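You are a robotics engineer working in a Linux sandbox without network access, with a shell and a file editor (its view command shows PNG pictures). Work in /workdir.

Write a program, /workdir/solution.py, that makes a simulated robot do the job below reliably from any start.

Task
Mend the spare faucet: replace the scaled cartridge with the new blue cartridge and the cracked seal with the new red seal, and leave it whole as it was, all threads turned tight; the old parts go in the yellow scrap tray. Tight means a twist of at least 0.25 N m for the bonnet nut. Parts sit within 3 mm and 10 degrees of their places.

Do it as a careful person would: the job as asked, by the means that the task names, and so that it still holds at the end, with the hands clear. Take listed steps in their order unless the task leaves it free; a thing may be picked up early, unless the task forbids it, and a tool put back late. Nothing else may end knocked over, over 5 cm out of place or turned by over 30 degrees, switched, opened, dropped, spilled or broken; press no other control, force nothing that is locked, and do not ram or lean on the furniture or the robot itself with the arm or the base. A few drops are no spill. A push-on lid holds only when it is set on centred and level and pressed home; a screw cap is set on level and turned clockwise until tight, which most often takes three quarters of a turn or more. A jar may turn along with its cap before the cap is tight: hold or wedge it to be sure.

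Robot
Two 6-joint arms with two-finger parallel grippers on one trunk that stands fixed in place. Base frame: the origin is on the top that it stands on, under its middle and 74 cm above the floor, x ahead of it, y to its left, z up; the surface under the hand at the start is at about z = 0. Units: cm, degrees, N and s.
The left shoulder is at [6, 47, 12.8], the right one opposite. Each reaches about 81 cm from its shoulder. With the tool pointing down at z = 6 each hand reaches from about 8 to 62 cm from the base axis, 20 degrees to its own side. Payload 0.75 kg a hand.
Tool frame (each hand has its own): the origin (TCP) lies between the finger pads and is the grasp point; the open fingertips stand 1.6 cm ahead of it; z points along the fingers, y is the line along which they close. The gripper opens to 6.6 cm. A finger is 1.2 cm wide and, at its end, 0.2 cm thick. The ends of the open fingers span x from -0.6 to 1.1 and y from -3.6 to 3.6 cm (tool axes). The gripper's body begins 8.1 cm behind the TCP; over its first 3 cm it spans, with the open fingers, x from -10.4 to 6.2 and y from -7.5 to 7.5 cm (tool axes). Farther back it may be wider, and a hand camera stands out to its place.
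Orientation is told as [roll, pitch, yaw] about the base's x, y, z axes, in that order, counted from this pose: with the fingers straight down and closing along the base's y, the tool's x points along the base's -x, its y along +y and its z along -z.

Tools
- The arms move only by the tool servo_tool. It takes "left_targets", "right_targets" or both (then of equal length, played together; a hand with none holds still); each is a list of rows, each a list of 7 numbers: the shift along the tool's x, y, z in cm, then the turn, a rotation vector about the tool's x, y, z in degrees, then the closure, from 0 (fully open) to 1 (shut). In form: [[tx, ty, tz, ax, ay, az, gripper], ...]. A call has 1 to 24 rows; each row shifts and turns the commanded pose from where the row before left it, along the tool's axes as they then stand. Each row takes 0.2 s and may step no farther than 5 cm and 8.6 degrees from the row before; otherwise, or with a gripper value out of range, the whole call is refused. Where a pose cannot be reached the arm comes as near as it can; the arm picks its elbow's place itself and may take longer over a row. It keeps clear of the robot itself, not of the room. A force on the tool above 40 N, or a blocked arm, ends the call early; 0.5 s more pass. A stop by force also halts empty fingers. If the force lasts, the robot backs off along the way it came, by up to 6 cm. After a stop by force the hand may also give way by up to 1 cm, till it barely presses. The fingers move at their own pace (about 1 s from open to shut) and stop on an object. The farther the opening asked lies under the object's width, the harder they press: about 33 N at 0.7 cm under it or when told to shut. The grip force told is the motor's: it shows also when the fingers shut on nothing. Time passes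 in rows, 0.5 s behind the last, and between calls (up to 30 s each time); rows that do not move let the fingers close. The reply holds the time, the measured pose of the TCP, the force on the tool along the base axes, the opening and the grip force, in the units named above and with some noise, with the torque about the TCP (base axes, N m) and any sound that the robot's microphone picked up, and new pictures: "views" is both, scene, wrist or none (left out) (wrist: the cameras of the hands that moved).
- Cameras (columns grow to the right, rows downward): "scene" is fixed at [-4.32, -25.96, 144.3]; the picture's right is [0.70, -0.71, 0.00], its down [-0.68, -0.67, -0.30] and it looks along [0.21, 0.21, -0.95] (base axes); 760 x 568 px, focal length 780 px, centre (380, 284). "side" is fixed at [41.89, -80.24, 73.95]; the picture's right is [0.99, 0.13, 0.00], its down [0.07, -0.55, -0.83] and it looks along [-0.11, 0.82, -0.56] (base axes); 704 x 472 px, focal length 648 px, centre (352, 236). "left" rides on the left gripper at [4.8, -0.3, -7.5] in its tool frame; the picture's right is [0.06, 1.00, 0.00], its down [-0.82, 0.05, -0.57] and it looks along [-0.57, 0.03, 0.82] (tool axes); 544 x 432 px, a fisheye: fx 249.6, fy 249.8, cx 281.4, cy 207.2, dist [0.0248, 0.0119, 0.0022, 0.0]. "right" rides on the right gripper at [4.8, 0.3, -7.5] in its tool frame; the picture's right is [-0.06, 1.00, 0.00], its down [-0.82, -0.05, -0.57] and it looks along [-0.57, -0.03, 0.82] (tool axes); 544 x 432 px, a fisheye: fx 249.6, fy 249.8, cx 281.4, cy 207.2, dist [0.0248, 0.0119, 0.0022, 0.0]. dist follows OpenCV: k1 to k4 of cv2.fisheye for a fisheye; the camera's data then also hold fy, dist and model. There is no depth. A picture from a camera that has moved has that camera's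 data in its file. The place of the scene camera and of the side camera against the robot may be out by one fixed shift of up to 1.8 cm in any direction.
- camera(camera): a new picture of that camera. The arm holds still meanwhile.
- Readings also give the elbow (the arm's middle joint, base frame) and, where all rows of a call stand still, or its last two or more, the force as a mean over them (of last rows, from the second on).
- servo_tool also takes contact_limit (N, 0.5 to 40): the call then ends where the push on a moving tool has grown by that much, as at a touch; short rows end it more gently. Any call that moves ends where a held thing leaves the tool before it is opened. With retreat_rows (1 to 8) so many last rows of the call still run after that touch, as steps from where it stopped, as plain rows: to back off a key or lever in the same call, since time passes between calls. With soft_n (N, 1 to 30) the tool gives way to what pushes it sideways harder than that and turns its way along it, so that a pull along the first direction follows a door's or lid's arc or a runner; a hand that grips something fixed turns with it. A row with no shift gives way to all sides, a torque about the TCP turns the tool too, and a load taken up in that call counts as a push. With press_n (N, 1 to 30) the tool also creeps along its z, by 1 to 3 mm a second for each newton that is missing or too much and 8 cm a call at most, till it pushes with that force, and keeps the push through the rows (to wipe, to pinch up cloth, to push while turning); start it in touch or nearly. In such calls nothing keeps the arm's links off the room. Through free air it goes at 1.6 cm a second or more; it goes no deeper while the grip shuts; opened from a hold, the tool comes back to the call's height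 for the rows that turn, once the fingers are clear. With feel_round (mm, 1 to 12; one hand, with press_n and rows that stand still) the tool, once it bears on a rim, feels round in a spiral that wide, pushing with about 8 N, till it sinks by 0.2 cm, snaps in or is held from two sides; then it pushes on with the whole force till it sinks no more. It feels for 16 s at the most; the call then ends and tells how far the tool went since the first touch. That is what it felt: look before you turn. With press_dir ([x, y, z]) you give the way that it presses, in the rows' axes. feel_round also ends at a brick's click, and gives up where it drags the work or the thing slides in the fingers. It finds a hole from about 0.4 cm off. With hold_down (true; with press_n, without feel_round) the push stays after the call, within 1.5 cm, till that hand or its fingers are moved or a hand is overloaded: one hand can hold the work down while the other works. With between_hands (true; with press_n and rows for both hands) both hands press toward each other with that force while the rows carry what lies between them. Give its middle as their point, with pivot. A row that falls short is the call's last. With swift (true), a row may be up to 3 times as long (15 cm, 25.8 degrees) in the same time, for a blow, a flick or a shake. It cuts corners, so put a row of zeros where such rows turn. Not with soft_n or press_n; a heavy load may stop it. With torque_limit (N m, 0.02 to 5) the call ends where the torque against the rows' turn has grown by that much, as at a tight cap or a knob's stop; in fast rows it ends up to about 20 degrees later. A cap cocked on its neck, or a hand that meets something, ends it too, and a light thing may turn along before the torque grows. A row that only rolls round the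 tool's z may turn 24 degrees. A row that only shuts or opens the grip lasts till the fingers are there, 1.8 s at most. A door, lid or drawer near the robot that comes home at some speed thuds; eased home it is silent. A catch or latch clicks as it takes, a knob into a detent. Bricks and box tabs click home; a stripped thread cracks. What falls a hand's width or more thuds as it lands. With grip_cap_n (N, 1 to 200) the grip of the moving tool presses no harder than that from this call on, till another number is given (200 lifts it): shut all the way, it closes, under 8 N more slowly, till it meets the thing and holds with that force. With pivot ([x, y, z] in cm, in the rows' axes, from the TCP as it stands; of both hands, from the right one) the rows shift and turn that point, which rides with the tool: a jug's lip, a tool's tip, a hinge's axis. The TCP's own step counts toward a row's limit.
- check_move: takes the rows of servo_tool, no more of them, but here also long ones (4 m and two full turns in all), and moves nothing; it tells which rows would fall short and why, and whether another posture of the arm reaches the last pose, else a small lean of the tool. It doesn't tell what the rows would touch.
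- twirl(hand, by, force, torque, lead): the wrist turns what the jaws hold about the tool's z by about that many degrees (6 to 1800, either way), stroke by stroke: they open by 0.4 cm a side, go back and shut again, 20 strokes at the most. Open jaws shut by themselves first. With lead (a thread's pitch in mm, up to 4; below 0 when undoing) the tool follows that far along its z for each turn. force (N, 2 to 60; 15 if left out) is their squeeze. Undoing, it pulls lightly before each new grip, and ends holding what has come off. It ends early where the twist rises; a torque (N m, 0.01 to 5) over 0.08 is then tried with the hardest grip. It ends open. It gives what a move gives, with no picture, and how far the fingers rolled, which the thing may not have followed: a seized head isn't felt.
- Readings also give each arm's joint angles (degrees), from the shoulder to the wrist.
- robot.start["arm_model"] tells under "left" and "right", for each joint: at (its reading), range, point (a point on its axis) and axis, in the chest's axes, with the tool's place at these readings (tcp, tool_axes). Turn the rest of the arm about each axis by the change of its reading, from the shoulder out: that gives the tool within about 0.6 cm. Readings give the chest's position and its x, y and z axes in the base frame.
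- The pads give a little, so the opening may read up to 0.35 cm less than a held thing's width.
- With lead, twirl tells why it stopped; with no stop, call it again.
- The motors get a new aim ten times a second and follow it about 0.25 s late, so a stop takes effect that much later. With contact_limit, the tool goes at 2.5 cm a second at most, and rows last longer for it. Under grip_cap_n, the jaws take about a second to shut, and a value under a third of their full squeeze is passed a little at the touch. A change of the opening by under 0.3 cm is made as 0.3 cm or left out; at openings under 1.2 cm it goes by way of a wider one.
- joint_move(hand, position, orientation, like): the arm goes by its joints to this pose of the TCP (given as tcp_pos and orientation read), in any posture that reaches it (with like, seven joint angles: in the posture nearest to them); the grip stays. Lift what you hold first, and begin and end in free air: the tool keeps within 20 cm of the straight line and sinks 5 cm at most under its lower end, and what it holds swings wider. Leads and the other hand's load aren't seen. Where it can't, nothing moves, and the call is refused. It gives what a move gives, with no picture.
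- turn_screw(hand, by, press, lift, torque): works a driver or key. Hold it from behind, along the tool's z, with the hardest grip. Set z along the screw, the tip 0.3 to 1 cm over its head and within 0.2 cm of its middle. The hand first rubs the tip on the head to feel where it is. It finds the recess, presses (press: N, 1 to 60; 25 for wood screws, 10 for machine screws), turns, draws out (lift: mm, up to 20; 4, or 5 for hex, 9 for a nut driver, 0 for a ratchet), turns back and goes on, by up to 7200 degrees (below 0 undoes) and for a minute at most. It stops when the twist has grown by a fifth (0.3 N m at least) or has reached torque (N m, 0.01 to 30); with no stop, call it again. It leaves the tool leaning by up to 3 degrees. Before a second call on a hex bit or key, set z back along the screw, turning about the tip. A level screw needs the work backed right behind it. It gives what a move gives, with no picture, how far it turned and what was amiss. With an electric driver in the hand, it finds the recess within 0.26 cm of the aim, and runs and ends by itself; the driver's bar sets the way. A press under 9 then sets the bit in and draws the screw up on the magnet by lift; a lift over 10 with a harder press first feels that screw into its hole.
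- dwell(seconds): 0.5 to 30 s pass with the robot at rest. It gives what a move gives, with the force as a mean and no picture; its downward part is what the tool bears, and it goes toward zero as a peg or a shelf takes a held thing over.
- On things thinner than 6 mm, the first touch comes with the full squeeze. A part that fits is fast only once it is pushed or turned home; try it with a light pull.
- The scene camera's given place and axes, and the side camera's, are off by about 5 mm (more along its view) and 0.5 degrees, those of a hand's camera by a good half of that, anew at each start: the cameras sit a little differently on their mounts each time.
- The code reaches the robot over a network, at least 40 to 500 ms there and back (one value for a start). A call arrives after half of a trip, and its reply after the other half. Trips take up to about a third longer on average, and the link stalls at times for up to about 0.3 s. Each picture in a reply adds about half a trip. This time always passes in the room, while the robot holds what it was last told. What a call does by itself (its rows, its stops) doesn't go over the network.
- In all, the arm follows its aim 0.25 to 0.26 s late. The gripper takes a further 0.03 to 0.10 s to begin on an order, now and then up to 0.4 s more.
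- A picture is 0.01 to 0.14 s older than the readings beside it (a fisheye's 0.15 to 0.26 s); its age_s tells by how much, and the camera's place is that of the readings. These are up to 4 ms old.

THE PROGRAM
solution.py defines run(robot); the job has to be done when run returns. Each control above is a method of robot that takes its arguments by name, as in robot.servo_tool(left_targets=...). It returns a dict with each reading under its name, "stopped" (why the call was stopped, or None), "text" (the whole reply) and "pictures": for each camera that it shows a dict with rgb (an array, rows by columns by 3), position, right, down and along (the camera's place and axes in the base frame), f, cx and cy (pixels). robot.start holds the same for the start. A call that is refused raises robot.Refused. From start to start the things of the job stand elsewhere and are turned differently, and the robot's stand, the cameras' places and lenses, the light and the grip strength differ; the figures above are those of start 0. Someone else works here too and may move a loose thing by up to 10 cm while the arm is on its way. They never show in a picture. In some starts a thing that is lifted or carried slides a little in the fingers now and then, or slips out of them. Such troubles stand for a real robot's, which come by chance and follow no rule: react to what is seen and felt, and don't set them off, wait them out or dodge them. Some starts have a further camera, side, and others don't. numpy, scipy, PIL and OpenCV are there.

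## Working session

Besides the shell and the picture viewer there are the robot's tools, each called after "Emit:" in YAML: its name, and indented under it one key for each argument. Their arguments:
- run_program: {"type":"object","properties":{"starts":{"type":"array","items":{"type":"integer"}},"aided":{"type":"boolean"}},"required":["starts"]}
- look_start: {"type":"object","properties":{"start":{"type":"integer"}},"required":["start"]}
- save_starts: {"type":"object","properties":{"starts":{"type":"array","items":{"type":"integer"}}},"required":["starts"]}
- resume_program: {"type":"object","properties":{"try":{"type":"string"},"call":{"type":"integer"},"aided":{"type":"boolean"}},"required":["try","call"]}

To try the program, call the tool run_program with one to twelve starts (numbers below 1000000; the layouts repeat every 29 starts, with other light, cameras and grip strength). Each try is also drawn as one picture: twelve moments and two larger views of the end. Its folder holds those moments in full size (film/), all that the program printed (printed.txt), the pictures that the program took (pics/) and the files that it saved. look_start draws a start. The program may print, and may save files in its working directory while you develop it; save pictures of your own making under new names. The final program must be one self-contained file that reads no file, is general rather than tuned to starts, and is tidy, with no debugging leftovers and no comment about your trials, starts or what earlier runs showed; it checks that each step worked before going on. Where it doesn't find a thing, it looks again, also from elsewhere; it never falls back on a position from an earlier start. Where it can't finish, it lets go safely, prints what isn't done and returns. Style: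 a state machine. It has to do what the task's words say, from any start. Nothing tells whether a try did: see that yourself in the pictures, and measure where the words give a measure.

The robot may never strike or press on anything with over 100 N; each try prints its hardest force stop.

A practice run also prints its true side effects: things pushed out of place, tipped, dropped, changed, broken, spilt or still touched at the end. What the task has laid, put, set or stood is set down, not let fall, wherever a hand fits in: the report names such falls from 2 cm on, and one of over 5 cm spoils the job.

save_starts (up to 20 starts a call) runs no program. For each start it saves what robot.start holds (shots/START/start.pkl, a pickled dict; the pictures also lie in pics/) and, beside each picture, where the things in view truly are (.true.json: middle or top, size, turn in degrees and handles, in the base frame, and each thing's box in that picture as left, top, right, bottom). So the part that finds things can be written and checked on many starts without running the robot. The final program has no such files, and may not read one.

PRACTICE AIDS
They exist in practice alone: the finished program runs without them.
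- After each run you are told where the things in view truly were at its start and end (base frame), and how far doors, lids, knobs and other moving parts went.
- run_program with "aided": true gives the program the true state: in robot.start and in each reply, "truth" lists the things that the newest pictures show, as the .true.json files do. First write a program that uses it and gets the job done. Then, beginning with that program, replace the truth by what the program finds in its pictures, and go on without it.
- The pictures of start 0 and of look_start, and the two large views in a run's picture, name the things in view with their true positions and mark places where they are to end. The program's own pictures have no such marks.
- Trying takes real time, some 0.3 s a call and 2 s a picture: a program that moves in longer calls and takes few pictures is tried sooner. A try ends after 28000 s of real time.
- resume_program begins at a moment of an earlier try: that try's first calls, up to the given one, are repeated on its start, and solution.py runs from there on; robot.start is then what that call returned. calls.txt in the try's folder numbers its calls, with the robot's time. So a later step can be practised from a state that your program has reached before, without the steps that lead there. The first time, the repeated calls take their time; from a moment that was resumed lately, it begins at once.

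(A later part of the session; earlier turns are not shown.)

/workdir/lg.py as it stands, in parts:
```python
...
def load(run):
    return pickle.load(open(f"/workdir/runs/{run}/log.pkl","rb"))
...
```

Emit:
run_program:
  starts: [0,2,7,13,3,5,6,10,11,23,14,15]
  aided: true

```text
start 0: the program ran to its end; ended at 652 s after 302 calls; force stops 0; side effects: none; picture: runs/018_start0/film.png
truly, at the start (base frame, cm): new blue cartridge middle [25.0, -24.6, 3.8], turned 138.0 degrees; new red seal middle [30.5, -14.0, 1.9], turned 90.0 degrees; faucet dome middle [34.5, 10.0, 12.0], turned -90.0 degrees; spare faucet lever middle [31.3, 10.0, 15.8], turned -90.0 degrees; yellow scrap tray inside top [42.5, 30.5, 1.3], turned 90.0 degrees; blue t-shirt middle [33.3, -50.6, 3.2], its own corners (two of the hem, then the upper outer ends) [[25.4, -51.0, 0.1], [32.6, -50.2, 0.1], [38.2, -60.4, 0.1], [27.8, -42.9, 0.1]], the middle of its top edge [41.7, -52.9, 0.5], 21% lying open; spare faucet body middle [33.0, 10.0, 6.1], turned -90.0 degrees; faucet parts board middle [36.5, 10.0, 1.2], turned -90.0 degrees; yellow scrap tray middle [42.5, 30.5, 2.2], turned -90.0 degrees; faucet leaflet middle [62.7, 10.2, 13.3], turned -86.0 degrees; dental floss pack middle [40.5, 52.0, 1.2], turned -98.0 degrees
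truly, at the end (base frame, cm): new blue cartridge middle [25.0, -24.6, 3.8], turned 138.0 degrees; new red seal middle [30.5, -14.0, 1.9], turned 90.0 degrees; bonnet nut middle [34.5, 10.0, 11.6], turned -90.0 degrees; faucet dome middle [31.7, 23.9, 3.0], turned -179.0 degrees; spare faucet lever middle [24.7, 35.3, 2.0], turned -144.0 degrees; scaled cartridge middle [34.7, 10.0, 12.2], turned -90.0 degrees; yellow scrap tray inside top [42.5, 30.5, 1.3], turned 90.0 degrees; yellow scrap tray middle [42.5, 30.5, 2.2], turned -90.0 degrees; spare faucet body middle [33.0, 10.0, 6.1], turned -90.0 degrees; faucet parts board middle [36.5, 10.0, 1.2], turned -90.0 degrees; blue t-shirt middle [33.3, -50.6, 3.2], its own corners (two of the hem, then the upper outer ends) [[25.4, -51.0, 0.1], [32.6, -50.2, 0.1], [38.2, -60.4, 0.1], [27.8, -42.9, 0.1]], the middle of its top edge [41.7, -52.9, 0.5], 21% lying open; dental floss pack middle [40.5, 52.0, 1.2], turned -98.0 degrees; faucet leaflet middle [62.7, 10.2, 13.3], turned -86.0 degrees
lever ['117/178']: 0 (266s) | dome ['-31/90']: 4 (344s)

start 2: the program ran to its end; ended at 269 s after 152 calls; force stops 0; side effects: none; picture: runs/018_start2/film.png
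truly, at the start (base frame, cm): new blue cartridge middle [36.7, -20.5, 4.7], turned -109.0 degrees; new red seal middle [30.5, -29.0, 1.9], turned 90.0 degrees; faucet dome middle [34.5, -5.0, 12.0], turned -90.0 degrees; spare faucet lever middle [31.4, -5.0, 15.8], turned -90.0 degrees; yellow scrap tray inside top [42.5, 15.5, 1.3], turned 90.0 degrees; spare faucet body middle [33.0, -5.0, 6.1], turned -90.0 degrees; faucet parts board middle [36.5, -5.0, 1.2], turned -90.0 degrees; yellow scrap tray middle [42.5, 15.5, 2.2], turned -90.0 degrees; faucet leaflet middle [61.8, -5.2, 13.3], turned -91.0 degrees; dental floss pack middle [40.5, 37.0, 1.2], turned -98.0 degrees
truly, at the end (base frame, cm): new blue cartridge middle [42.1, -15.6, 2.6], turned 89.0 degrees; new red seal middle [30.5, -29.0, 1.9], turned 90.0 degrees; bonnet nut middle [34.5, -5.0, 11.6], turned -90.0 degrees; faucet dome middle [34.5, -5.0, 12.0], turned -90.0 degrees; spare faucet lever middle [19.3, -29.0, 1.2], turned 97.0 degrees; scaled cartridge middle [34.7, -5.0, 12.2], turned -90.0 degrees; yellow scrap tray inside top [42.5, 15.5, 1.3], turned 90.0 degrees; dental floss pack middle [40.5, 37.0, 1.2], turned -98.0 degrees; blue t-shirt middle [33.3, -65.6, 3.2], its own corners (two of the hem, then the upper outer ends) [[25.4, -66.0, 0.1], [32.6, -65.2, 0.1], [38.3, -75.4, 0.1], [27.8, -57.9, 0.1]], the middle of its top edge [41.7, -67.8, 0.5], 21% lying open; spare faucet body middle [33.0, -5.0, 6.1], turned -90.0 degrees; faucet parts board middle [36.5, -5.0, 1.2], turned -90.0 degrees; yellow scrap tray middle [42.5, 15.5, 2.2], turned -90.0 degrees
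lever ['148/178']: 1 (125s) | lever ['-173/90']: 0 (127s)

start 7: the program ran to its end; ended at 609 s after 227 calls; force stops 0; side effects: none; picture: runs/018_start7/film.png
truly, at the start (base frame, cm): new blue cartridge middle [29.4, -8.2, 4.7], turned -144.0 degrees; new red seal middle [30.5, -19.0, 1.9], turned 90.0 degrees; faucet dome middle [34.5, 5.0, 12.0], turned -90.0 degrees; spare faucet lever middle [31.3, 5.0, 15.8], turned -90.0 degrees; yellow scrap tray inside top [42.5, 25.5, 1.3], turned 90.0 degrees; spare faucet body middle [33.0, 5.0, 6.1], turned -90.0 degrees; yellow scrap tray middle [42.5, 25.5, 2.2], turned -90.0 degrees; faucet parts board middle [36.5, 5.0, 1.2], turned -90.0 degrees; faucet leaflet middle [62.4, 6.3, 13.3], turned -92.0 degrees; dental floss pack middle [40.5, 47.0, 1.2], turned -98.0 degrees
truly, at the end (base frame, cm): new blue cartridge middle [29.4, -8.2, 4.7], turned -144.0 degrees; new red seal middle [30.5, -19.0, 1.9], turned 90.0 degrees; bonnet nut middle [34.5, 5.0, 11.6], turned -90.0 degrees; faucet dome middle [31.7, 17.5, 3.0], turned -83.0 degrees; spare faucet lever middle [44.4, 29.0, 3.7], turned 160.0 degrees; scaled cartridge middle [34.7, 5.0, 12.2], turned -90.0 degrees; yellow scrap tray inside top [42.5, 25.5, 1.3], turned 90.0 degrees; spare faucet body middle [33.0, 5.0, 6.1], turned -90.0 degrees; yellow scrap tray middle [42.5, 25.5, 2.2], turned -90.0 degrees; faucet parts board middle [36.5, 5.0, 1.2], turned -90.0 degrees; blue t-shirt middle [33.3, -55.6, 3.2], its own corners (two of the hem, then the upper outer ends) [[25.4, -56.0, 0.1], [32.6, -55.2, 0.1], [38.3, -65.4, 0.1], [27.8, -47.9, 0.1]], the middle of its top edge [41.7, -57.8, 0.5], 21% lying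 open; dental floss pack middle [40.5, 47.0, 1.2], turned -98.0 degrees; faucet leaflet middle [62.4, 6.3, 13.3], turned -92.0 degrees
lever ['-110/90']: 0 (564s)

start 13: the program ran to its end; ended at 251 s after 146 calls; force stops 0; side effects: none; picture: runs/018_start13/film.png
truly, at the start (base frame, cm): new blue cartridge middle [14.7, -23.7, 3.8], turned 158.0 degrees; new red seal middle [30.5, -29.0, 1.9], turned 90.0 degrees; faucet dome middle [34.5, -5.0, 12.0], turned -90.0 degrees; spare faucet lever middle [31.4, -5.0, 15.8], turned -90.0 degrees; yellow scrap tray inside top [42.5, 15.5, 1.3], turned 90.0 degrees; spare faucet body middle [33.0, -5.0, 6.1], turned -90.0 degrees; yellow scrap tray middle [42.5, 15.5, 2.2], turned -90.0 degrees; faucet parts board middle [36.5, -5.0, 1.2], turned -90.0 degrees; faucet leaflet middle [62.8, -1.5, 13.3], turned -93.0 degrees; dental floss pack middle [40.5, 37.0, 1.2], turned -98.0 degrees
truly, at the end (base frame, cm): new blue cartridge middle [14.7, -23.7, 3.8], turned 158.0 degrees; new red seal middle [30.5, -29.0, 1.9], turned 91.0 degrees; bonnet nut middle [34.5, -5.0, 11.6], turned -90.0 degrees; faucet dome middle [31.7, -17.4, 3.0], turned 111.0 degrees; spare faucet lever middle [41.4, -22.3, 1.7], turned -54.0 degrees; scaled cartridge middle [34.7, -5.0, 12.2], turned -90.0 degrees; yellow scrap tray inside top [42.5, 15.5, 1.3], turned 90.0 degrees; spare faucet body middle [33.0, -5.0, 6.1], turned -90.0 degrees; faucet parts board middle [36.5, -5.0, 1.2], turned -90.0 degrees; dental floss pack middle [40.5, 37.0, 1.2], turned -98.0 degrees; faucet leaflet middle [62.8, -1.5, 13.3], turned -93.0 degrees; yellow scrap tray middle [42.5, 15.5, 2.2], turned -90.0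 degrees
dome ['-44/0']: 1 (18s) | dome ['-17/90']: 1 (71s) | dome ['5/180']: 1 (99s)

start 3: the program ran to its end; ended at 585 s after 266 calls; force stops 0; side effects: none; picture: runs/018_start3/film.png
truly, at the start (base frame, cm): new blue cartridge middle [39.5, -7.1, 4.7], turned -151.0 degrees; new red seal middle [30.5, -19.0, 1.9], turned 90.0 degrees; faucet dome middle [34.5, 5.0, 12.0], turned -90.0 degrees; spare faucet lever middle [31.3, 5.0, 15.8], turned -90.0 degrees; yellow scrap tray inside top [42.5, 25.5, 1.3], turned 90.0 degrees; spare faucet body middle [33.0, 5.0, 6.1], turned -90.0 degrees; yellow scrap tray middle [42.5, 25.5, 2.2], turned -90.0 degrees; faucet parts board middle [36.5, 5.0, 1.2], turned -90.0 degrees; dental floss pack middle [40.5, 47.0, 1.2], turned -98.0 degrees; faucet leaflet middle [63.5, 3.2, 13.3], turned -88.0 degrees
truly, at the end (base frame, cm): new blue cartridge middle [39.5, -7.1, 4.7], turned -151.0 degrees; new red seal middle [30.5, -19.0, 1.9], turned 90.0 degrees; bonnet nut middle [34.5, 5.0, 11.6], turned -90.0 degrees; faucet dome middle [49.3, 51.9, 2.1], turned 161.0 degrees; spare faucet lever middle [31.1, 20.4, 1.7], turned -106.0 degrees; scaled cartridge middle [34.7, 5.0, 12.2], turned -90.0 degrees; cracked seal middle [34.5, 5.0, 12.5], turned -90.0 degrees; yellow scrap tray inside top [42.5, 25.5, 1.3], turned 90.0 degrees; spare faucet body middle [33.0, 5.0, 6.1], turned -90.0 degrees; faucet parts board middle [36.5, 5.0, 1.2], turned -90.0 degrees; blue t-shirt middle [33.3, -55.6, 3.2], its own corners (two of the hem, then the upper outer ends) [[25.4, -56.0, 0.1], [32.6, -55.2, 0.1], [38.3, -65.4, 0.1], [27.8, -47.9, 0.1]], the middle of its top edge [41.7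, -57.8, 0.5], 21% lying open; faucet leaflet middle [63.5, 3.2, 13.3], turned -88.0 degrees; yellow scrap tray middle [42.5, 25.5, 2.2], turned -90.0 degrees
dome ['-109/180']: 0 (540s)

start 5: the program ran to its end; ended at 180 s after 132 calls; force stops 0; side effects: none; picture: runs/018_start5/film.png
truly, at the start (base frame, cm): new blue cartridge middle [41.7, -16.8, 4.7], turned -55.0 degrees; new red seal middle [30.5, -24.0, 1.9], turned 90.0 degrees; faucet dome middle [34.5, 0.0, 12.0], turned -90.0 degrees; spare faucet lever middle [31.3, 0.0, 15.8], turned -90.0 degrees; yellow scrap tray inside top [42.5, 20.5, 1.3], turned 90.0 degrees; spare faucet body middle [33.0, 0.0, 6.1], turned -90.0 degrees; faucet parts board middle [36.5, 0.0, 1.2], turned -90.0 degrees; yellow scrap tray middle [42.5, 20.5, 2.2], turned -90.0 degrees; faucet leaflet middle [63.0, 2.4, 13.3], turned -89.0 degrees; dental floss pack middle [40.5, 42.0, 1.2], turned -98.0 degrees
truly, at the end (base frame, cm): new blue cartridge middle [41.8, -16.7, 4.7], turned -55.0 degrees; new red seal middle [30.6, -14.6, 1.1], turned 84.0 degrees; faucet dome middle [34.5, 0.1, 12.0], turned -90.0 degrees; spare faucet lever middle [31.4, 0.1, 15.8], turned -90.0 degrees; scaled cartridge middle [34.7, 0.1, 12.2], turned -90.0 degrees; yellow scrap tray inside top [42.5, 20.6, 1.3], turned 90.0 degrees; spare faucet body middle [33.0, 0.1, 6.1], turned -90.0 degrees; faucet parts board middle [36.5, 0.1, 1.2], turned -90.0 degrees; dental floss pack middle [40.5, 42.0, 1.2], turned -98.0 degrees; faucet leaflet middle [63.0, 2.4, 13.3], turned -89.0 degrees; yellow scrap tray middle [42.5, 20.6, 2.2], turned -90.0 degrees
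sink:FAIL | none:FAIL | sink20:FAIL | up:FAIL | wall:FAIL | press:FAIL | sink:FAIL | none:FAIL | sink:FAIL

start 6: the program ran to its end; ended at 171 s after 133 calls; force stops 0; side effects: none; picture: runs/018_start6/film.png
truly, at the start (base frame, cm): new blue cartridge middle [21.8, -4.6, 4.7], turned -80.0 degrees; new red seal middle [25.5, -14.0, 1.9], turned 90.0 degrees; faucet dome middle [29.5, 10.0, 12.0], turned -90.0 degrees; spare faucet lever middle [26.3, 10.0, 15.8], turned -90.0 degrees; scaled cartridge middle [29.7, 10.0, 12.2], turned -90.0 degrees; yellow scrap tray inside top [37.5, 30.5, 1.3], turned 90.0 degrees; blue t-shirt middle [28.3, -50.6, 3.2], its own corners (two of the hem, then the upper outer ends) [[20.4, -51.0, 0.1], [27.6, -50.2, 0.1], [33.2, -60.4, 0.1], [22.8, -42.9, 0.1]], the middle of its top edge [36.7, -52.9, 0.5], 21% lying open; yellow scrap tray middle [37.5, 30.5, 2.2], turned -90.0 degrees; dental floss pack middle [35.5, 52.0, 1.2], turned -98.0 degrees; spare faucet body middle [28.0, 10.0, 6.1], turned -90.0 degrees; faucet parts board middle [31.5, 10.0, 1.2], turned -90.0 degrees; faucet leaflet middle [58.5, 9.7, 13.3], turned -92.0 degrees
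truly, at the end (base frame, cm): new blue cartridge middle [21.8, -4.6, 4.7], turned -80.0 degrees; new red seal middle [34.4, -9.5, 1.1], turned 83.0 degrees; faucet dome middle [29.5, 10.0, 12.0], turned -90.0 degrees; spare faucet lever middle [26.4, 10.0, 15.8], turned -90.0 degrees; scaled cartridge middle [29.7, 10.0, 12.2], turned -90.0 degrees; yellow scrap tray inside top [37.5, 30.5, 1.3], turned 90.0 degrees; spare faucet body middle [28.0, 10.0, 6.1], turned -90.0 degrees; faucet parts board middle [31.5, 10.0, 1.2], turned -90.0 degrees; dental floss pack middle [35.5, 52.0, 1.2], turned -98.0 degrees; yellow scrap tray middle [37.5, 30.5, 2.2], turned -90.0 degrees; faucet leaflet middle [58.5, 9.7, 13.3], turned -92.0 degrees; blue t-shirt middle [28.3, -50.6, 3.2], its own corners (two of the hem, then the upper outer ends) [[20.4, -51.0, 0.1], [27.6, -50.2, 0.1], [33.2, -60.4, 0.1], [22.8, -42.9, 0.1]], the middle of its top edge [36.7, -52.9, 0.5], 21% lying open
sink:FAIL | none:FAIL | sink:FAIL | press:FAIL | wall:0.30/0.30 | up:FAIL | sink20:FAIL | none:FAIL | sink:2.33/1.85

start 10: the program ran to its end; ended at 342 s after 237 calls; force stops 0; side effects: none; picture: runs/018_start10/film.png
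truly, at the start (base frame, cm): new blue cartridge middle [29.8, -16.7, 4.7], turned 99.0 degrees; new red seal middle [25.5, -24.0, 1.9], turned 90.0 degrees; faucet dome middle [29.5, 0.0, 12.0], turned -90.0 degrees; spare faucet lever middle [26.3, 0.0, 15.8], turned -90.0 degrees; yellow scrap tray inside top [37.5, 20.5, 1.3], turned 90.0 degrees; spare faucet body middle [28.0, 0.0, 6.1], turned -90.0 degrees; yellow scrap tray middle [37.5, 20.5, 2.2], turned -90.0 degrees; faucet parts board middle [31.5, 0.0, 1.2], turned -90.0 degrees; faucet leaflet middle [56.7, 3.6, 13.3], turned -91.0 degrees; dental floss pack middle [35.5, 42.0, 1.2], turned -98.0 degrees
truly, at the end (base frame, cm): new blue cartridge middle [40.1, -18.4, 4.7], turned -139.0 degrees; new red seal middle [23.5, -10.9, 1.1], turned 107.0 degrees; faucet dome middle [29.5, 0.0, 12.0], turned -90.0 degrees; spare faucet lever middle [26.4, 0.0, 15.8], turned -90.0 degrees; scaled cartridge middle [29.7, 0.0, 12.2], turned -90.0 degrees; yellow scrap tray inside top [37.5, 20.5, 1.3], turned 90.0 degrees; spare faucet body middle [28.0, 0.0, 6.1], turned -90.0 degrees; faucet parts board middle [31.5, 0.0, 1.2], turned -90.0 degrees; dental floss pack middle [35.5, 42.0, 1.2], turned -98.0 degrees; yellow scrap tray middle [37.5, 20.5, 2.2], turned -90.0 degrees; faucet leaflet middle [56.7, 3.6, 13.3], turned -91.0 degrees
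new cartridge ['-72/90']: 1 (48s) | new cartridge ['-136/90']: 2 (104s) | new seal ['172/0']: 1 (18s) | new seal ['-153/0']: 0 (119s)

start 11: the program ran to its end; ended at 400 s after 219 calls; force stops 0; side effects: none; picture: runs/018_start11/film.png
truly, at the start (base frame, cm): new blue cartridge middle [34.1, -15.8, 4.7], turned 82.0 degrees; new red seal middle [25.5, -24.0, 1.9], turned 90.0 degrees; faucet dome middle [29.5, 0.0, 12.0], turned -90.0 degrees; spare faucet lever middle [26.3, 0.0, 15.8], turned -90.0 degrees; yellow scrap tray inside top [37.5, 20.5, 1.3], turned 90.0 degrees; spare faucet body middle [28.0, 0.0, 6.1], turned -90.0 degrees; yellow scrap tray middle [37.5, 20.5, 2.2], turned -90.0 degrees; faucet parts board middle [31.5, 0.0, 1.2], turned -90.0 degrees; faucet leaflet middle [58.8, 2.4, 13.3], turned -93.0 degrees; dental floss pack middle [35.5, 42.0, 1.2], turned -98.0 degrees
truly, at the end (base frame, cm): new blue cartridge middle [34.1, -15.8, 4.7], turned 82.0 degrees; new red seal middle [25.5, -24.0, 1.9], turned 90.0 degrees; bonnet nut middle [29.4, 16.7, 2.3], turned 158.0 degrees; faucet dome middle [41.9, 9.8, 3.0], turned -102.0 degrees; spare faucet lever middle [25.2, 14.7, 1.7], turned 179.0 degrees; scaled cartridge middle [29.6, 0.1, 12.3], turned -90.0 degrees; cracked seal middle [29.5, 0.1, 12.5], turned -90.0 degrees; yellow scrap tray inside top [37.5, 20.5, 1.3], turned 90.0 degrees; yellow scrap tray middle [37.5, 20.5, 2.2], turned -90.0 degrees; spare faucet body middle [28.0, 0.1, 6.1], turned -90.0 degrees; faucet parts board middle [31.5, 0.0, 1.2], turned -90.0 degrees; dental floss pack middle [35.5, 42.0, 1.2], turned -98.0 degrees; blue t-shirt middle [28.3, -60.6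, 3.2], its own corners (two of the hem, then the upper outer ends) [[20.4, -61.0, 0.1], [27.6, -60.2, 0.1], [33.3, -70.4, 0.1], [22.8, -52.9, 0.1]], the middle of its top edge [36.7, -62.8, 0.5], 21% lying open; faucet leaflet middle [58.8, 2.4, 13.3], turned -93.0 degrees
bonnet nut ['74/180']: 2 (225s)

start 23: the program ran to its end; ended at 319 s after 170 calls; force stops 0; side effects: none; picture: runs/018_start23/film.png
truly, at the start (base frame, cm): new blue cartridge middle [23.3, -27.9, 4.7], turned -116.0 degrees; new red seal middle [30.5, -34.0, 1.9], turned 90.0 degrees; faucet dome middle [34.5, -10.0, 12.0], turned -90.0 degrees; spare faucet lever middle [31.3, -10.0, 15.8], turned -90.0 degrees; scaled cartridge middle [34.7, -10.0, 12.2], turned -90.0 degrees; yellow scrap tray inside top [42.5, 10.5, 1.3], turned 90.0 degrees; spare faucet body middle [33.0, -10.0, 6.1], turned -90.0 degrees; faucet parts board middle [36.5, -10.0, 1.2], turned -90.0 degrees; dental floss pack middle [40.5, 32.0, 1.2], turned -98.0 degrees; faucet leaflet middle [64.3, -7.4, 13.3], turned -90.0 degrees
truly, at the end (base frame, cm): new blue cartridge middle [23.4, -27.9, 4.7], turned -116.0 degrees; new red seal middle [30.5, -34.0, 1.9], turned 90.0 degrees; bonnet nut middle [36.2, -35.2, 2.3], turned -25.0 degrees; faucet dome middle [46.6, -35.5, 3.0], turned -127.0 degrees; spare faucet lever middle [42.8, -24.5, 1.7], turned -59.0 degrees; scaled cartridge middle [34.7, -10.0, 12.3], turned -90.0 degrees; cracked seal middle [34.5, -10.0, 12.5], turned -90.0 degrees; yellow scrap tray inside top [42.5, 10.5, 1.3], turned 90.0 degrees; spare faucet body middle [33.0, -10.0, 6.1], turned -90.0 degrees; faucet parts board middle [36.5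, -10.0, 1.2], turned -90.0 degrees; blue t-shirt middle [33.3, -70.6, 3.2], its own corners (two of the hem, then the upper outer ends) [[25.4, -71.0, 0.1], [32.6, -70.2, 0.1], [38.2, -80.4, 0.1], [27.8, -62.9, 0.1]], the middle of its top edge [41.7, -72.9, 0.5], 21% lying open; dental floss pack middle [40.5, 32.0, 1.2], turned -98.0 degrees; faucet leaflet middle [64.3, -7.4, 13.3], turned -90.0 degrees
bonnet nut ['0/90']: 1 (119s) | bonnet nut ['95/0']: 1 (25s)

start 14: the program ran to its end; ended at 369 s after 248 calls; force stops 0; side effects: none; picture: runs/018_start14/film.png
truly, at the start (base frame, cm): new blue cartridge middle [25.4, -9.3, 4.7], turned -29.0 degrees; new red seal middle [30.5, -19.0, 1.9], turned 90.0 degrees; faucet dome middle [34.5, 5.0, 12.0], turned -90.0 degrees; spare faucet lever middle [31.3, 5.0, 15.8], turned -90.0 degrees; yellow scrap tray inside top [42.5, 25.5, 1.3], turned 90.0 degrees; spare faucet body middle [33.0, 5.0, 6.1], turned -90.0 degrees; yellow scrap tray middle [42.5, 25.5, 2.2], turned -90.0 degrees; faucet parts board middle [36.5, 5.0, 1.2], turned -90.0 degrees; dental floss pack middle [40.5, 47.0, 1.2], turned -98.0 degrees; faucet leaflet middle [63.9, 5.4, 13.3], turned -88.0 degrees
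truly, at the end (base frame, cm): new blue cartridge middle [25.4, -9.3, 4.7], turned -29.0 degrees; new red seal middle [30.5, -19.0, 1.9], turned 90.0 degrees; bonnet nut middle [35.3, 25.9, 2.3], turned 132.0 degrees; faucet dome middle [45.2, 15.0, 3.0], turned -134.0 degrees; spare faucet lever middle [29.5, 19.8, 1.7], turned -139.0 degrees; scaled cartridge middle [25.8, 31.9, 4.7], turned -38.0 degrees; cracked seal middle [44.2, 25.8, 1.5], turned 1.0 degrees; yellow scrap tray inside top [42.9, 25.1, 1.3], turned 90.0 degrees; yellow scrap tray middle [42.9, 25.1, 2.2], turned -90.0 degrees; dental floss pack middle [40.5, 47.0, 1.2], turned -98.0 degrees; blue t-shirt middle [33.3, -55.6, 3.2], its own corners (two of the hem, then the upper outer ends) [[25.4, -56.0, 0.1], [32.6, -55.2, 0.1], [38.2, -65.4, 0.1], [27.8, -47.9, 0.1]], the middle of its top edge [41.7, -57.9, 0.5], 21% lying open; spare faucet body middle [33.0, 5.0, 6.1], turned -90.0 degrees; faucet parts board middle [36.5, 5.0, 1.2], turned -90.0 degrees
cracked seal ['-18/0']: 3 (48s) | NOAGAIN

start 15: the program ran to its end; ended at 378 s after 230 calls; force stops 1, the hardest at 45 N; side effects: none; picture: runs/018_start15/film.png
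truly, at the start (base frame, cm): new blue cartridge middle [30.8, -1.7, 4.7], turned 66.0 degrees; new red seal middle [30.5, -14.0, 1.9], turned 90.0 degrees; faucet dome middle [34.5, 10.0, 12.0], turned -90.0 degrees; spare faucet lever middle [31.3, 10.0, 15.8], turned -90.0 degrees; yellow scrap tray inside top [42.5, 30.5, 1.3], turned 90.0 degrees; blue t-shirt middle [33.3, -50.6, 3.2], its own corners (two of the hem, then the upper outer ends) [[25.4, -51.0, 0.1], [32.6, -50.2, 0.1], [38.2, -60.4, 0.1], [27.8, -42.9, 0.1]], the middle of its top edge [41.7, -52.9, 0.5], 21% lying open; spare faucet body middle [33.0, 10.0, 6.1], turned -90.0 degrees; yellow scrap tray middle [42.5, 30.5, 2.2], turned -90.0 degrees; faucet parts board middle [36.5, 10.0, 1.2], turned -90.0 degrees; dental floss pack middle [40.5, 52.0, 1.2], turned -98.0 degrees; faucet leaflet middle [64.6, 9.2, 13.3], turned -90.0 degrees
truly, at the end (base frame, cm): new blue cartridge middle [30.8, -1.8, 4.7], turned 66.0 degrees; new red seal middle [30.5, -14.0, 1.9], turned 90.0 degrees; bonnet nut middle [34.9, 31.0, 2.3], turned 132.0 degrees; faucet dome middle [45.3, 20.0, 3.0], turned -133.0 degrees; spare faucet lever middle [29.8, 25.1, 1.7], turned -163.0 degrees; scaled cartridge middle [25.7, 36.9, 4.7], turned -27.0 degrees; cracked seal middle [42.8, 31.3, 1.5], turned -49.0 degrees; yellow scrap tray inside top [42.5, 30.5, 1.3], turned 90.0 degrees; yellow scrap tray middle [42.5, 30.5, 2.2], turned -90.0 degrees; dental floss pack middle [40.5, 52.0, 1.2], turned -98.0 degrees; blue t-shirt middle [33.3, -50.6, 3.2], its own corners (two of the hem, then the upper outer ends) [[25.4, -51.0, 0.1], [32.6, -50.2, 0.1], [38.2, -60.4, 0.1], [27.8, -42.9, 0.1]], the middle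 of its top edge [41.7, -52.9, 0.5], 21% lying open; spare faucet body middle [33.0, 10.0, 6.1], turned -90.0 degrees; faucet parts board middle [36.5, 10.0, 1.2], turned -90.0 degrees
cracked seal ['-21/0']: 7 (157s)
```

```bash
cd /workdir; sed -n '/VARIANT/,$p' runs/018_start5/dbg.txt | grep -v "marks\|check\|settle \|mount" | cut -c1-200 | head -90
```

```text
###### VARIANT sink
  chose 0 of 24 room 2.5 twist 0
  loose new seal 0.89 [ -5.69 -13.98   0.93] -3/0 moved [ 0.01 -0.02  0.04] T [ -5.7 -13.9   0.9] 176/0
  loose new seal 0.82 [ -5.74 -13.99   0.91] -3/0 moved [-0.05 -0.   -0.02] T [ -5.7 -13.9   0.9] 176/0
  settled [ 0.09 -0.05 -0.15]
== before t 43.4 #29 r [ -5.84 -13.95   2.85] h56 l19 w 4.4 F [-5.4, -6.9, 3.3] 0.01
  sink [-0.13 -0.17 -0.35]
== touched t 44.5 #30 r [ -5.71 -13.78   2.85] h56 l20 w 4.4 F [1.0, 1.4, 8.7] -0.09
== seized new seal t 47.5 #31 r [ -5.55 -13.87   2.79] h55 l21 w 1.95 F [1.5, 1.4, 9.6] -0.02
TROUBLE the new seal was missed
RESULT sink:FAIL T [ -5.7 -13.9   0.9] 176/0
###### find seal 1 t 49.8 #33
== find new seal t 49.8 #33 r [ -6.45 -15.     6.79] h55 l21 w 4.45 F [6.1, 7.7, -2.5] -0.04
  chose 0 of 45 room 5.2 twist 0
  SEARCH new seal 4 1 0.75 [ -5.28 -14.21   1.11] -1/0 0 T [ -5.3 -14.1   0.9] 174/0
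###### VARIANT none
  chose 0 of 24 room 2.5 twist 3
  loose new seal 0.89 [ -5.28 -14.2    0.94] -1/0 moved [-0.    0.01  0.03] T [ -5.3 -14.1   0.9] 174/0
  loose new seal 0.83 [ -5.35 -14.17   0.94] -1/0 moved [-0.07  0.03  0.  ] T [ -5.3 -14.1   0.9] 174/0
  settled [-0.06 -0.09 -0.15]
== before t 57.9 #40 r [ -5.31 -14.09   2.86] h57 l19 w 4.45 F [1.5, 3.1, -3.1] 0.0
== seized new seal t 61.1 #41 r [ -5.47 -14.11   2.95] h58 l19 w 1.85 F [1.5, 1.6, 0.6] -0.04
TROUBLE the new seal was missed
RESULT none:FAIL T [ -5.3 -14.1   0.9] 174/0
###### find seal 2 t 63.5 #43
== find new seal t 63.5 #43 r [ -5.98 -15.26   7.07] h57 l20 w 4.45 F [5.0, 7.3, -1.6] -0.05
  chose 0 of 45 room 5.3 twist 0
  SEARCH new seal 4 1 0.80 [ -5.33 -14.07   1.1 ] -3/0 0 T [ -5.4 -14.    0.9] 179/0
###### VARIANT sink20
  chose 0 of 24 room 2.5 twist 1
  loose new seal 0.88 [ -5.32 -14.06   0.92] -3/0 moved [0.   0.01 0.02] T [ -5.4 -14.    0.9] 179/0
  loose new seal 0.87 [ -5.34 -14.06   0.93] -3/0 moved [-0.02 -0.    0.02] T [ -5.4 -14.    0.9] 179/0
  settled [-0.01 -0.02 -0.16]
== before t 74.6 #53 r [ -5.34 -14.06   2.88] h55 l20 w 4.45 F [-7.2, -7.3, 8.1] -0.15
  sink [-0.01 -0.02 -0.35]
== touched t 75.7 #54 r [ -5.33 -14.04   2.87] h55 l20 w 4.45 F [-1.6, -2.6, 11.7] -0.31
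== seized new seal t 77.6 #55 r [ -5.19 -13.97   2.87] h55 l20 w 1.65 F [-2.5, -3.9, 4.6] -0.03
TROUBLE the new seal was missed
RESULT sink20:FAIL T [ -5.4 -14.    0.9] 179/0
###### find seal 3 t 80.0 #57
== find new seal t 80.0 #57 r [ -5.97 -15.04   6.89] h55 l21 w 4.4 F [5.7, 7.6, -2.5] -0.04
  chose 0 of 45 room 5.2 twist 0
  SEARCH new seal 4 1 0.78 [ -4.87 -14.43   1.11] 1/0 0 T [ -4.9 -14.3   0.9] 175/0
###### VARIANT up
  chose 22 of 24 room 1.6 twist 21
  loose new seal 0.67 [ -4.87 -14.42   0.94] 1/0 moved [0.   0.   0.03] T [ -4.9 -14.3   0.9] 175/0
  loose new seal 0.67 [ -4.9  -14.41   0.97] 1/0 moved [-0.02  0.01  0.04] T [ -4.9 -14.3   0.9] 175/0
  settled [-0.17 -0.03 -0.2 ]
== before t 92.0 #67 r [ -4.61 -13.95   2.74] h75 l0 w 4.42 F [7.1, 5.4, 2.5] 0.07
  sink [ 0.   -0.02 -0.34]
== touched t 93.1 #68 r [ -4.61 -13.93   2.73] h75 l0 w 4.45 F [-0.8, -4.6, 6.5] 0.15
== seized new seal t 96.0 #69 r [ -4.7  -13.7    2.72] h75 l0 w 2.08 F [1.0, 0.3, 9.1] 0.09
TROUBLE the new seal was missed
RESULT up:FAIL T [ -4.9 -14.3   0.9] 175/0
###### find seal 4 t 98.4 #71
== find new seal t 98.4 #71 r [ -4.77 -13.41   8.19] h75 l2 w 4.38 F [-1.2, -0.8, -5.8] -0.02
  chose 0 of 45 room 5.4 twist 0
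  SEARCH new seal 4 1 0.76 [ -5.3  -14.27   1.1 ] -6/0 0 T [ -5.3 -14.2   0.9] 170/0
###### VARIANT wall
  chose 221 of 240 room 2.5 twist 1
  loose new seal 0.87 [ -5.31 -14.26   0.94] -6/0 moved [-0.01  0.02  0.05] T [ -5.3 -14.2   0.9] 170/0
  loose new seal 0.81 [ -5.34 -14.29   0.91] -6/0 moved [-0.03 -0.03 -0.03] T [ -5.3 -14.2   0.9] 170/0
  settled [-0.04 -0.04 -0.15]
== before t 110.2 #81 r [ -4.21 -14.91   2.81] h54 l15 w 1.77 F [-3.9, -4.5, 8.6] -0.09
  sink [-0.01 -0.01 -0.35]
== touched t 111.3 #82 r [ -4.2  -14.9    2.81] h54 l15 w 1.77 F [-4.9, -6.3, 10.2] -0.04
== seized new seal t 113.0 #83 r [ -3.86 -14.83   2.81] h53 l15 w 0.25 F [0.1, -2.3, 6.4] 0.0
TROUBLE the new seal was missed
RESULT wall:FAIL T [ -5.3 -14.2   0.9] 170/0
###### find seal 5 t 115.4 #85
== find new seal t 115.4 #85 r [ -4.57 -15.62   7.28] h53 l16 w 1.75 F [0.4, 0.4, -6.4] -0.04
  chose 0 of 45 room 5.4 twist 0
  SEARCH new seal 4 1 0.80 [ -5.05 -13.73   1.09] -1/1 0 T [ -5.1 -13.6   0.9] 179/0
###### VARIANT press
  chose 0 of 24 room 2.5 twist 3
  loose new seal 0.87 [ -5.04 -13.69   0.88] -1/1 moved [ 0.01  0.04 -0.01] T [ -5.1 -13.6   0.9] 179/0
  loose new seal 0.79 [ -5.04 -13.54   0.95] -1/1 moved [-0.01  0.15  0.07] T [ -5.1 -13.6   0.9] 179/0
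  settled [-0.05  0.06 -0.14]
== before t 122.5 #91 r [ -5.02 -13.63   2.89] h57 l20 w 4.5 F [-5.7, -10.2, 4.5] 0.01
  sink [-0.09 -0.16 -0.39]
== touched t 123.7 #92 r [ -4.93 -13.48   2.92] h58 l21 w 4.5 F [1.1, 1.3, 5.6] 0.1
== seized new seal t 127.8 #93 r [ -5.31 -13.17   2.9 ] h58 l21 w 1.98 F [0.0, 2.6, 6.8] -0.04
TROUBLE the new seal was missed
RESULT press:FAIL T [ -5.1 -13.6   0.9] 179/0
###### find seal 6 t 130.2 #95
== find new seal t 130.2 #95 r [ -5.66 -14.6    7.17] h58 l21 w 4.47 F [3.7, 6.0, -3.7] -0.06
  chose 0 of 45 room 5.0 twist 0
  SEARCH new seal 4 1 0.79 [ -5.11 -13.93   1.09] -4/0 0 T [ -5.1 -13.8   0.9] 176/0
###### VARIANT sink
  chose 0 of 24 room 2.5 twist 0
```

```bash
cd /workdir && sed -n '/get seal/,/VARIANT/p' runs/018_start5/dbg.txt | grep  "==\|held\|TEXT" | cut -c1-200 | head -20; for r in 016_start205 016_start211 016_start215; do grep -h "seized new seal\|hooked\|lowered\|seized cracked\|pulled off\|down cracked" runs/$r/dbg.txt | cut -c1-150; done; python3 - <<'E'
from lg import *
start,log=load("018_start5")
for e in log:
    if e[0]=="note": print(e[1])
    elif e[0]=="call" and e[1]=="right" and 20<e[4]["t"]<63: print("  ",e[4]["t"],len(e[2]),round(e[2][-1][6],2),e[3],e[4]["right_width"],e[4]["right_grip_force"],np.round(e[5][0],2))
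E
```

```text
== find new seal t 11.9 #6 r [  5.59 -18.22  17.85] h40 l9 w 6.6 F [-8.2, -7.2, -2.8] -0.01
== seized new seal t 23.3 #14 r [ -4.14 -24.16   3.14] h58 l19 w 2.9 F [-5.1, -2.0, 1.2] -0.03
  held new seal 0.70 [ -3.92 -24.11   5.05] tilt 0.6 slid [-0.15 -0.01 -0.04] T [ -4.  -24.    4.9] 178/1
  held new seal 0.56 [ -5.93 -14.25   7.67] tilt 0.5 slid [-0.04 -0.01  0.05] T [ -6.  -14.2   7.6] 176/0
== down new seal t 35.6 #23 r [ -5.89 -14.18   3.05] h56 l20 w 2.9 F [1.5, 1.8, -5.6] -0.06
== pulled off t 12.5 #8 r [-0.03  0.12 19.2 ] h0 l19 w 2.73 F [0.3, -1.6, -5.3] 0.05
== pulled off t 35.2 #23 r [ 0.04  0.02 20.42] h56 l19 w 5.19 F [0.5, 1.4, -6.7] -0.01
== pulled off t 126.6 #72 r [-0.22 -0.33 18.99] h56 l19 w 4.29 F [0.7, 1.2, -6.5] 0.03
== seized cracked seal t 167.9 #108 l [ 0.09 -0.43 14.64] h-62 l31 w 2.07 F [3.2, -3.2, 0.5] -0.02
== seized cracked seal t 194.4 #134 l [ 0.16 -0.22 14.35] h-60 l30 w 2.88 F [2.0, -2.2, 0.6] 0.01
== pulled off t 198.1 #137 l [ 0.24 -0.02 18.99] h-60 l31 w 2.88 F [1.9, -2.0, -6.2] 0.01
== down cracked seal t 207.9 #146 l [ 7.48 19.75  3.24] h-10 l30 w 2.88 F [-0.1, -1.0, -6.7] -0.03
== pulled off t 221.2 #154 l [ 0.01  0.19 19.42] h-90 l28 w 0.78 F [-10.8, 13.6, -6.4] 0.08
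== seized new seal t 279.6 #202 r [ -4.06 -24.06   3.41] h-34 l19 w 2.91 F [1.6, 1.9, 0.6] 0.05
== hooked [ 0.21  0.19 13.34] t 295.9 #216 r [ 0.2   0.13 14.97] h56 l18 w 2.91 F [-6.9, -10.3, -3.2] -0.03
== lowered [-0.09 -0.28 13.13] t 297.5 #217 r [-0.08 -0.3  14.76] h56 l17 w 2.91 F [-1.4, -2.6, 2.2] 0.06
== pulled off t 15.3 #8 l [ 0.04  0.01 19.47] h0 l19 w 2.68 F [-3.4, 9.6, -6.2] -0.1
== pulled off t 42.0 #23 l [ 0.09  0.04 20.65] h-64 l20 w 5.12 F [-1.2, 2.0, -6.0] -0.01
== pulled off t 149.9 #76 l [-0.19  0.08 18.99] h-64 l19 w 4.36 F [0.8, -2.5, -6.7] -0.04
== seized cracked seal t 196.8 #111 l [-0.01 -0.04 14.06] h-64 l29 w 2.92 F [-0.5, -0.8, -0.9] 0.0
== seized cracked seal t 210.3 #123 l [ 0.09 -0.36 14.24] h-64 l30 w 2.88 F [1.5, -4.0, -0.6] -0.02
== pulled off t 214.7 #126 l [ 0.16 -0.17 19.03] h-64 l32 w 2.88 F [-0.1, -0.5, -6.6] -0.06
== down cracked seal t 226.7 #135 l [ 7.74 19.69  3.24] h-11 l31 w 2.88 F [1.1, -0.9, -3.8] 0.03
== pulled off t 241.9 #143 l [-0.03 -0.07 19.85] h-89 l19 w 0.8 F [-0.1, -1.0, -6.8] 0.0
== seized new seal t 383.7 #230 r [ -4.03 -24.28   3.32] h60 l19 w 2.9 F [-0.3, -0.8, 3.2] -0.02
== hooked [ 0.13  0.26 13.47] t 405.0 #247 r [ 0.11  0.04 14.95] h62 l19 w 2.9 F [-3.8, -7.3, 2.2] 0.0
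== lowered [-0.15 -0.23 13.41] t 407.0 #248 r [-0.15 -0.42 14.9 ] h62 l17 w 2.9 F [-1.1, -0.6, 4.3] 0.01
== pulled off t 16.0 #11 l [-0.08  0.19 19.27] h0 l20 w 2.74 F [1.3, -1.1, -7.6] -0.09
== pulled off t 40.7 #26 l [ 0.12 -0.01 20.7 ] h-57 l20 w 5.18 F [1.4, -1.0, -6.7] 0.0
== pulled off t 139.7 #74 l [-0.27  0.38 19.06] h-58 l19 w 4.42 F [-0.3, -0.4, -5.7] -0.01
== seized cracked seal t 174.9 #101 l [ 0.32 -0.61 14.63] h-58 l30 w 1.57 F [0.0, -0.7, -0.2] -0.06
== seized cracked seal t 202.9 #125 l [ 0.1  -0.44 14.36] h-58 l30 w 2.81 F [1.2, -0.8, -0.1] 0.02
== pulled off t 207.3 #128 l [-0.05  0.03 19.09] h-58 l32 w 2.78 F [1.0, -0.7, -6.9] -0.03
== down cracked seal t 218.6 #136 l [ 9.8  21.26  3.27] h3 l30 w 2.63 F [-0.2, 1.3, -2.8] -0.2
== pulled off t 232.7 #143 l [-0.03  0.34 19.75] h-89 l19 w 0.79 F [0.1, -1.0, -6.3] 0.01
== seized new seal t 311.5 #197 r [ -4.14 -24.62   3.35] h69 l32 w 2.98 F [1.1, 1.2, 0.3] 0.08
== hooked [ 0.18  0.29 13.5 ] t 338.4 #222 r [ 0.09 -0.21 15.15] h67 l29 w 2.98 F [-3.2, -5.8, 1.7] -0.01
== lowered [-0.14 -0.32 13.15] t 340.3 #223 r [-0.21 -0.76 14.81] h67 l27 w 2.96 F [-4.1, -8.1, -2.4] 0.03
state survey
state find cart
find new cartridge
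state get seal
find new seal
   20.3 3 0.33 {} 4.4 0.0 [ -3.82 -24.16   3.57]
   21.2 1 0.33 {} 4.4 0.0 [ -4.08 -24.19   3.24]
   23.3 1 1.0 {'grip_cap_n': 10} 2.9 8.7 [ -4.14 -24.16   3.14]
seized new seal
   25.4 7 1.0 {'views': 'wrist'} 2.9 9.0 [ -4.06 -24.31   6.41]
state put seal
   28.6 10 1.0 {'views': 'wrist'} 2.9 9.1 [ -6.04 -14.48   9.1 ]
   30.0 3 1.0 {} 2.9 9.1 [ -6.03 -14.16   3.88]
   31.2 1 1.0 {} 2.9 9.0 [ -6.23 -14.45   3.75]
   32.5 2 1.0 {'contact_limit': 22} 2.9 9.2 [ -6.11 -14.31   3.22]
   33.6 2 1.0 {'contact_limit': 22} 2.9 9.1 [ -6.01 -14.26   2.8 ]
   34.7 2 1.0 {'contact_limit': 22} 2.9 8.6 [ -6.01 -14.24   2.81]
   35.6 1 1.0 {} 2.9 8.8 [ -5.89 -14.18   3.05]
down new seal
   36.7 1 0.33 {} 4.4 0.1 [ -5.94 -14.16   3.07]
   38.4 5 0.33 {'views': 'wrist'} 4.4 0.1 [ -7.11 -15.67   7.7 ]
   40.3 4 0.33 {'views': 'wrist'} 4.4 0.0 [ -7.28 -16.38  10.95]
   41.9 4 0.33 {'views': 'wrist'} 4.4 0.0 [ -6.23 -14.89   5.07]
   43.4 3 0.33 {} 4.4 0.1 [ -5.84 -13.95   2.85]
before
   44.5 2 0.33 {'contact_limit': 22} 4.4 0.0 [ -5.71 -13.78   2.85]
touched
   47.5 1 1.0 {'grip_cap_n': 10} 1.95 9.7 [ -5.55 -13.87   2.79]
seized new seal
   48.8 1 0.33 {} 4.4 0.1 [ -4.64 -14.53   2.8 ]
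   49.8 2 0.33 {} 4.45 0.1 [ -6.45 -15.     6.79]
state find seal
find new seal
   51.7 5 0.0 {'views': 'wrist'} 6.55 0.1 [ -6.61 -15.38  11.26]
   54.0 4 0.33 {'views': 'wrist'} 4.45 0.0 [ -6.87 -16.73  10.84]
   55.6 4 0.33 {'views': 'wrist'} 4.45 0.0 [ -5.86 -14.99   5.37]
   57.0 3 0.33 {} 4.45 0.0 [ -5.14 -14.11   2.85]
   57.9 1 0.33 {} 4.45 0.1 [ -5.31 -14.09   2.86]
before
   61.1 1 1.0 {'grip_cap_n': 10} 1.85 8.9 [ -5.47 -14.11   2.95]
seized new seal
   62.4 1 0.33 {} 4.45 0.1 [ -5.44 -14.12   2.96]
state find seal
find new seal
before
touched
seized new seal
state find seal
find new seal
before
touched
seized new seal
state find seal
find new seal
before
touched
seized new seal
state find seal
find new seal
before
touched
seized new seal
state find seal
find new seal
before
touched
seized new seal
state find seal
find new seal
before
seized new seal
state find seal
find new seal
before
touched
seized new seal
```

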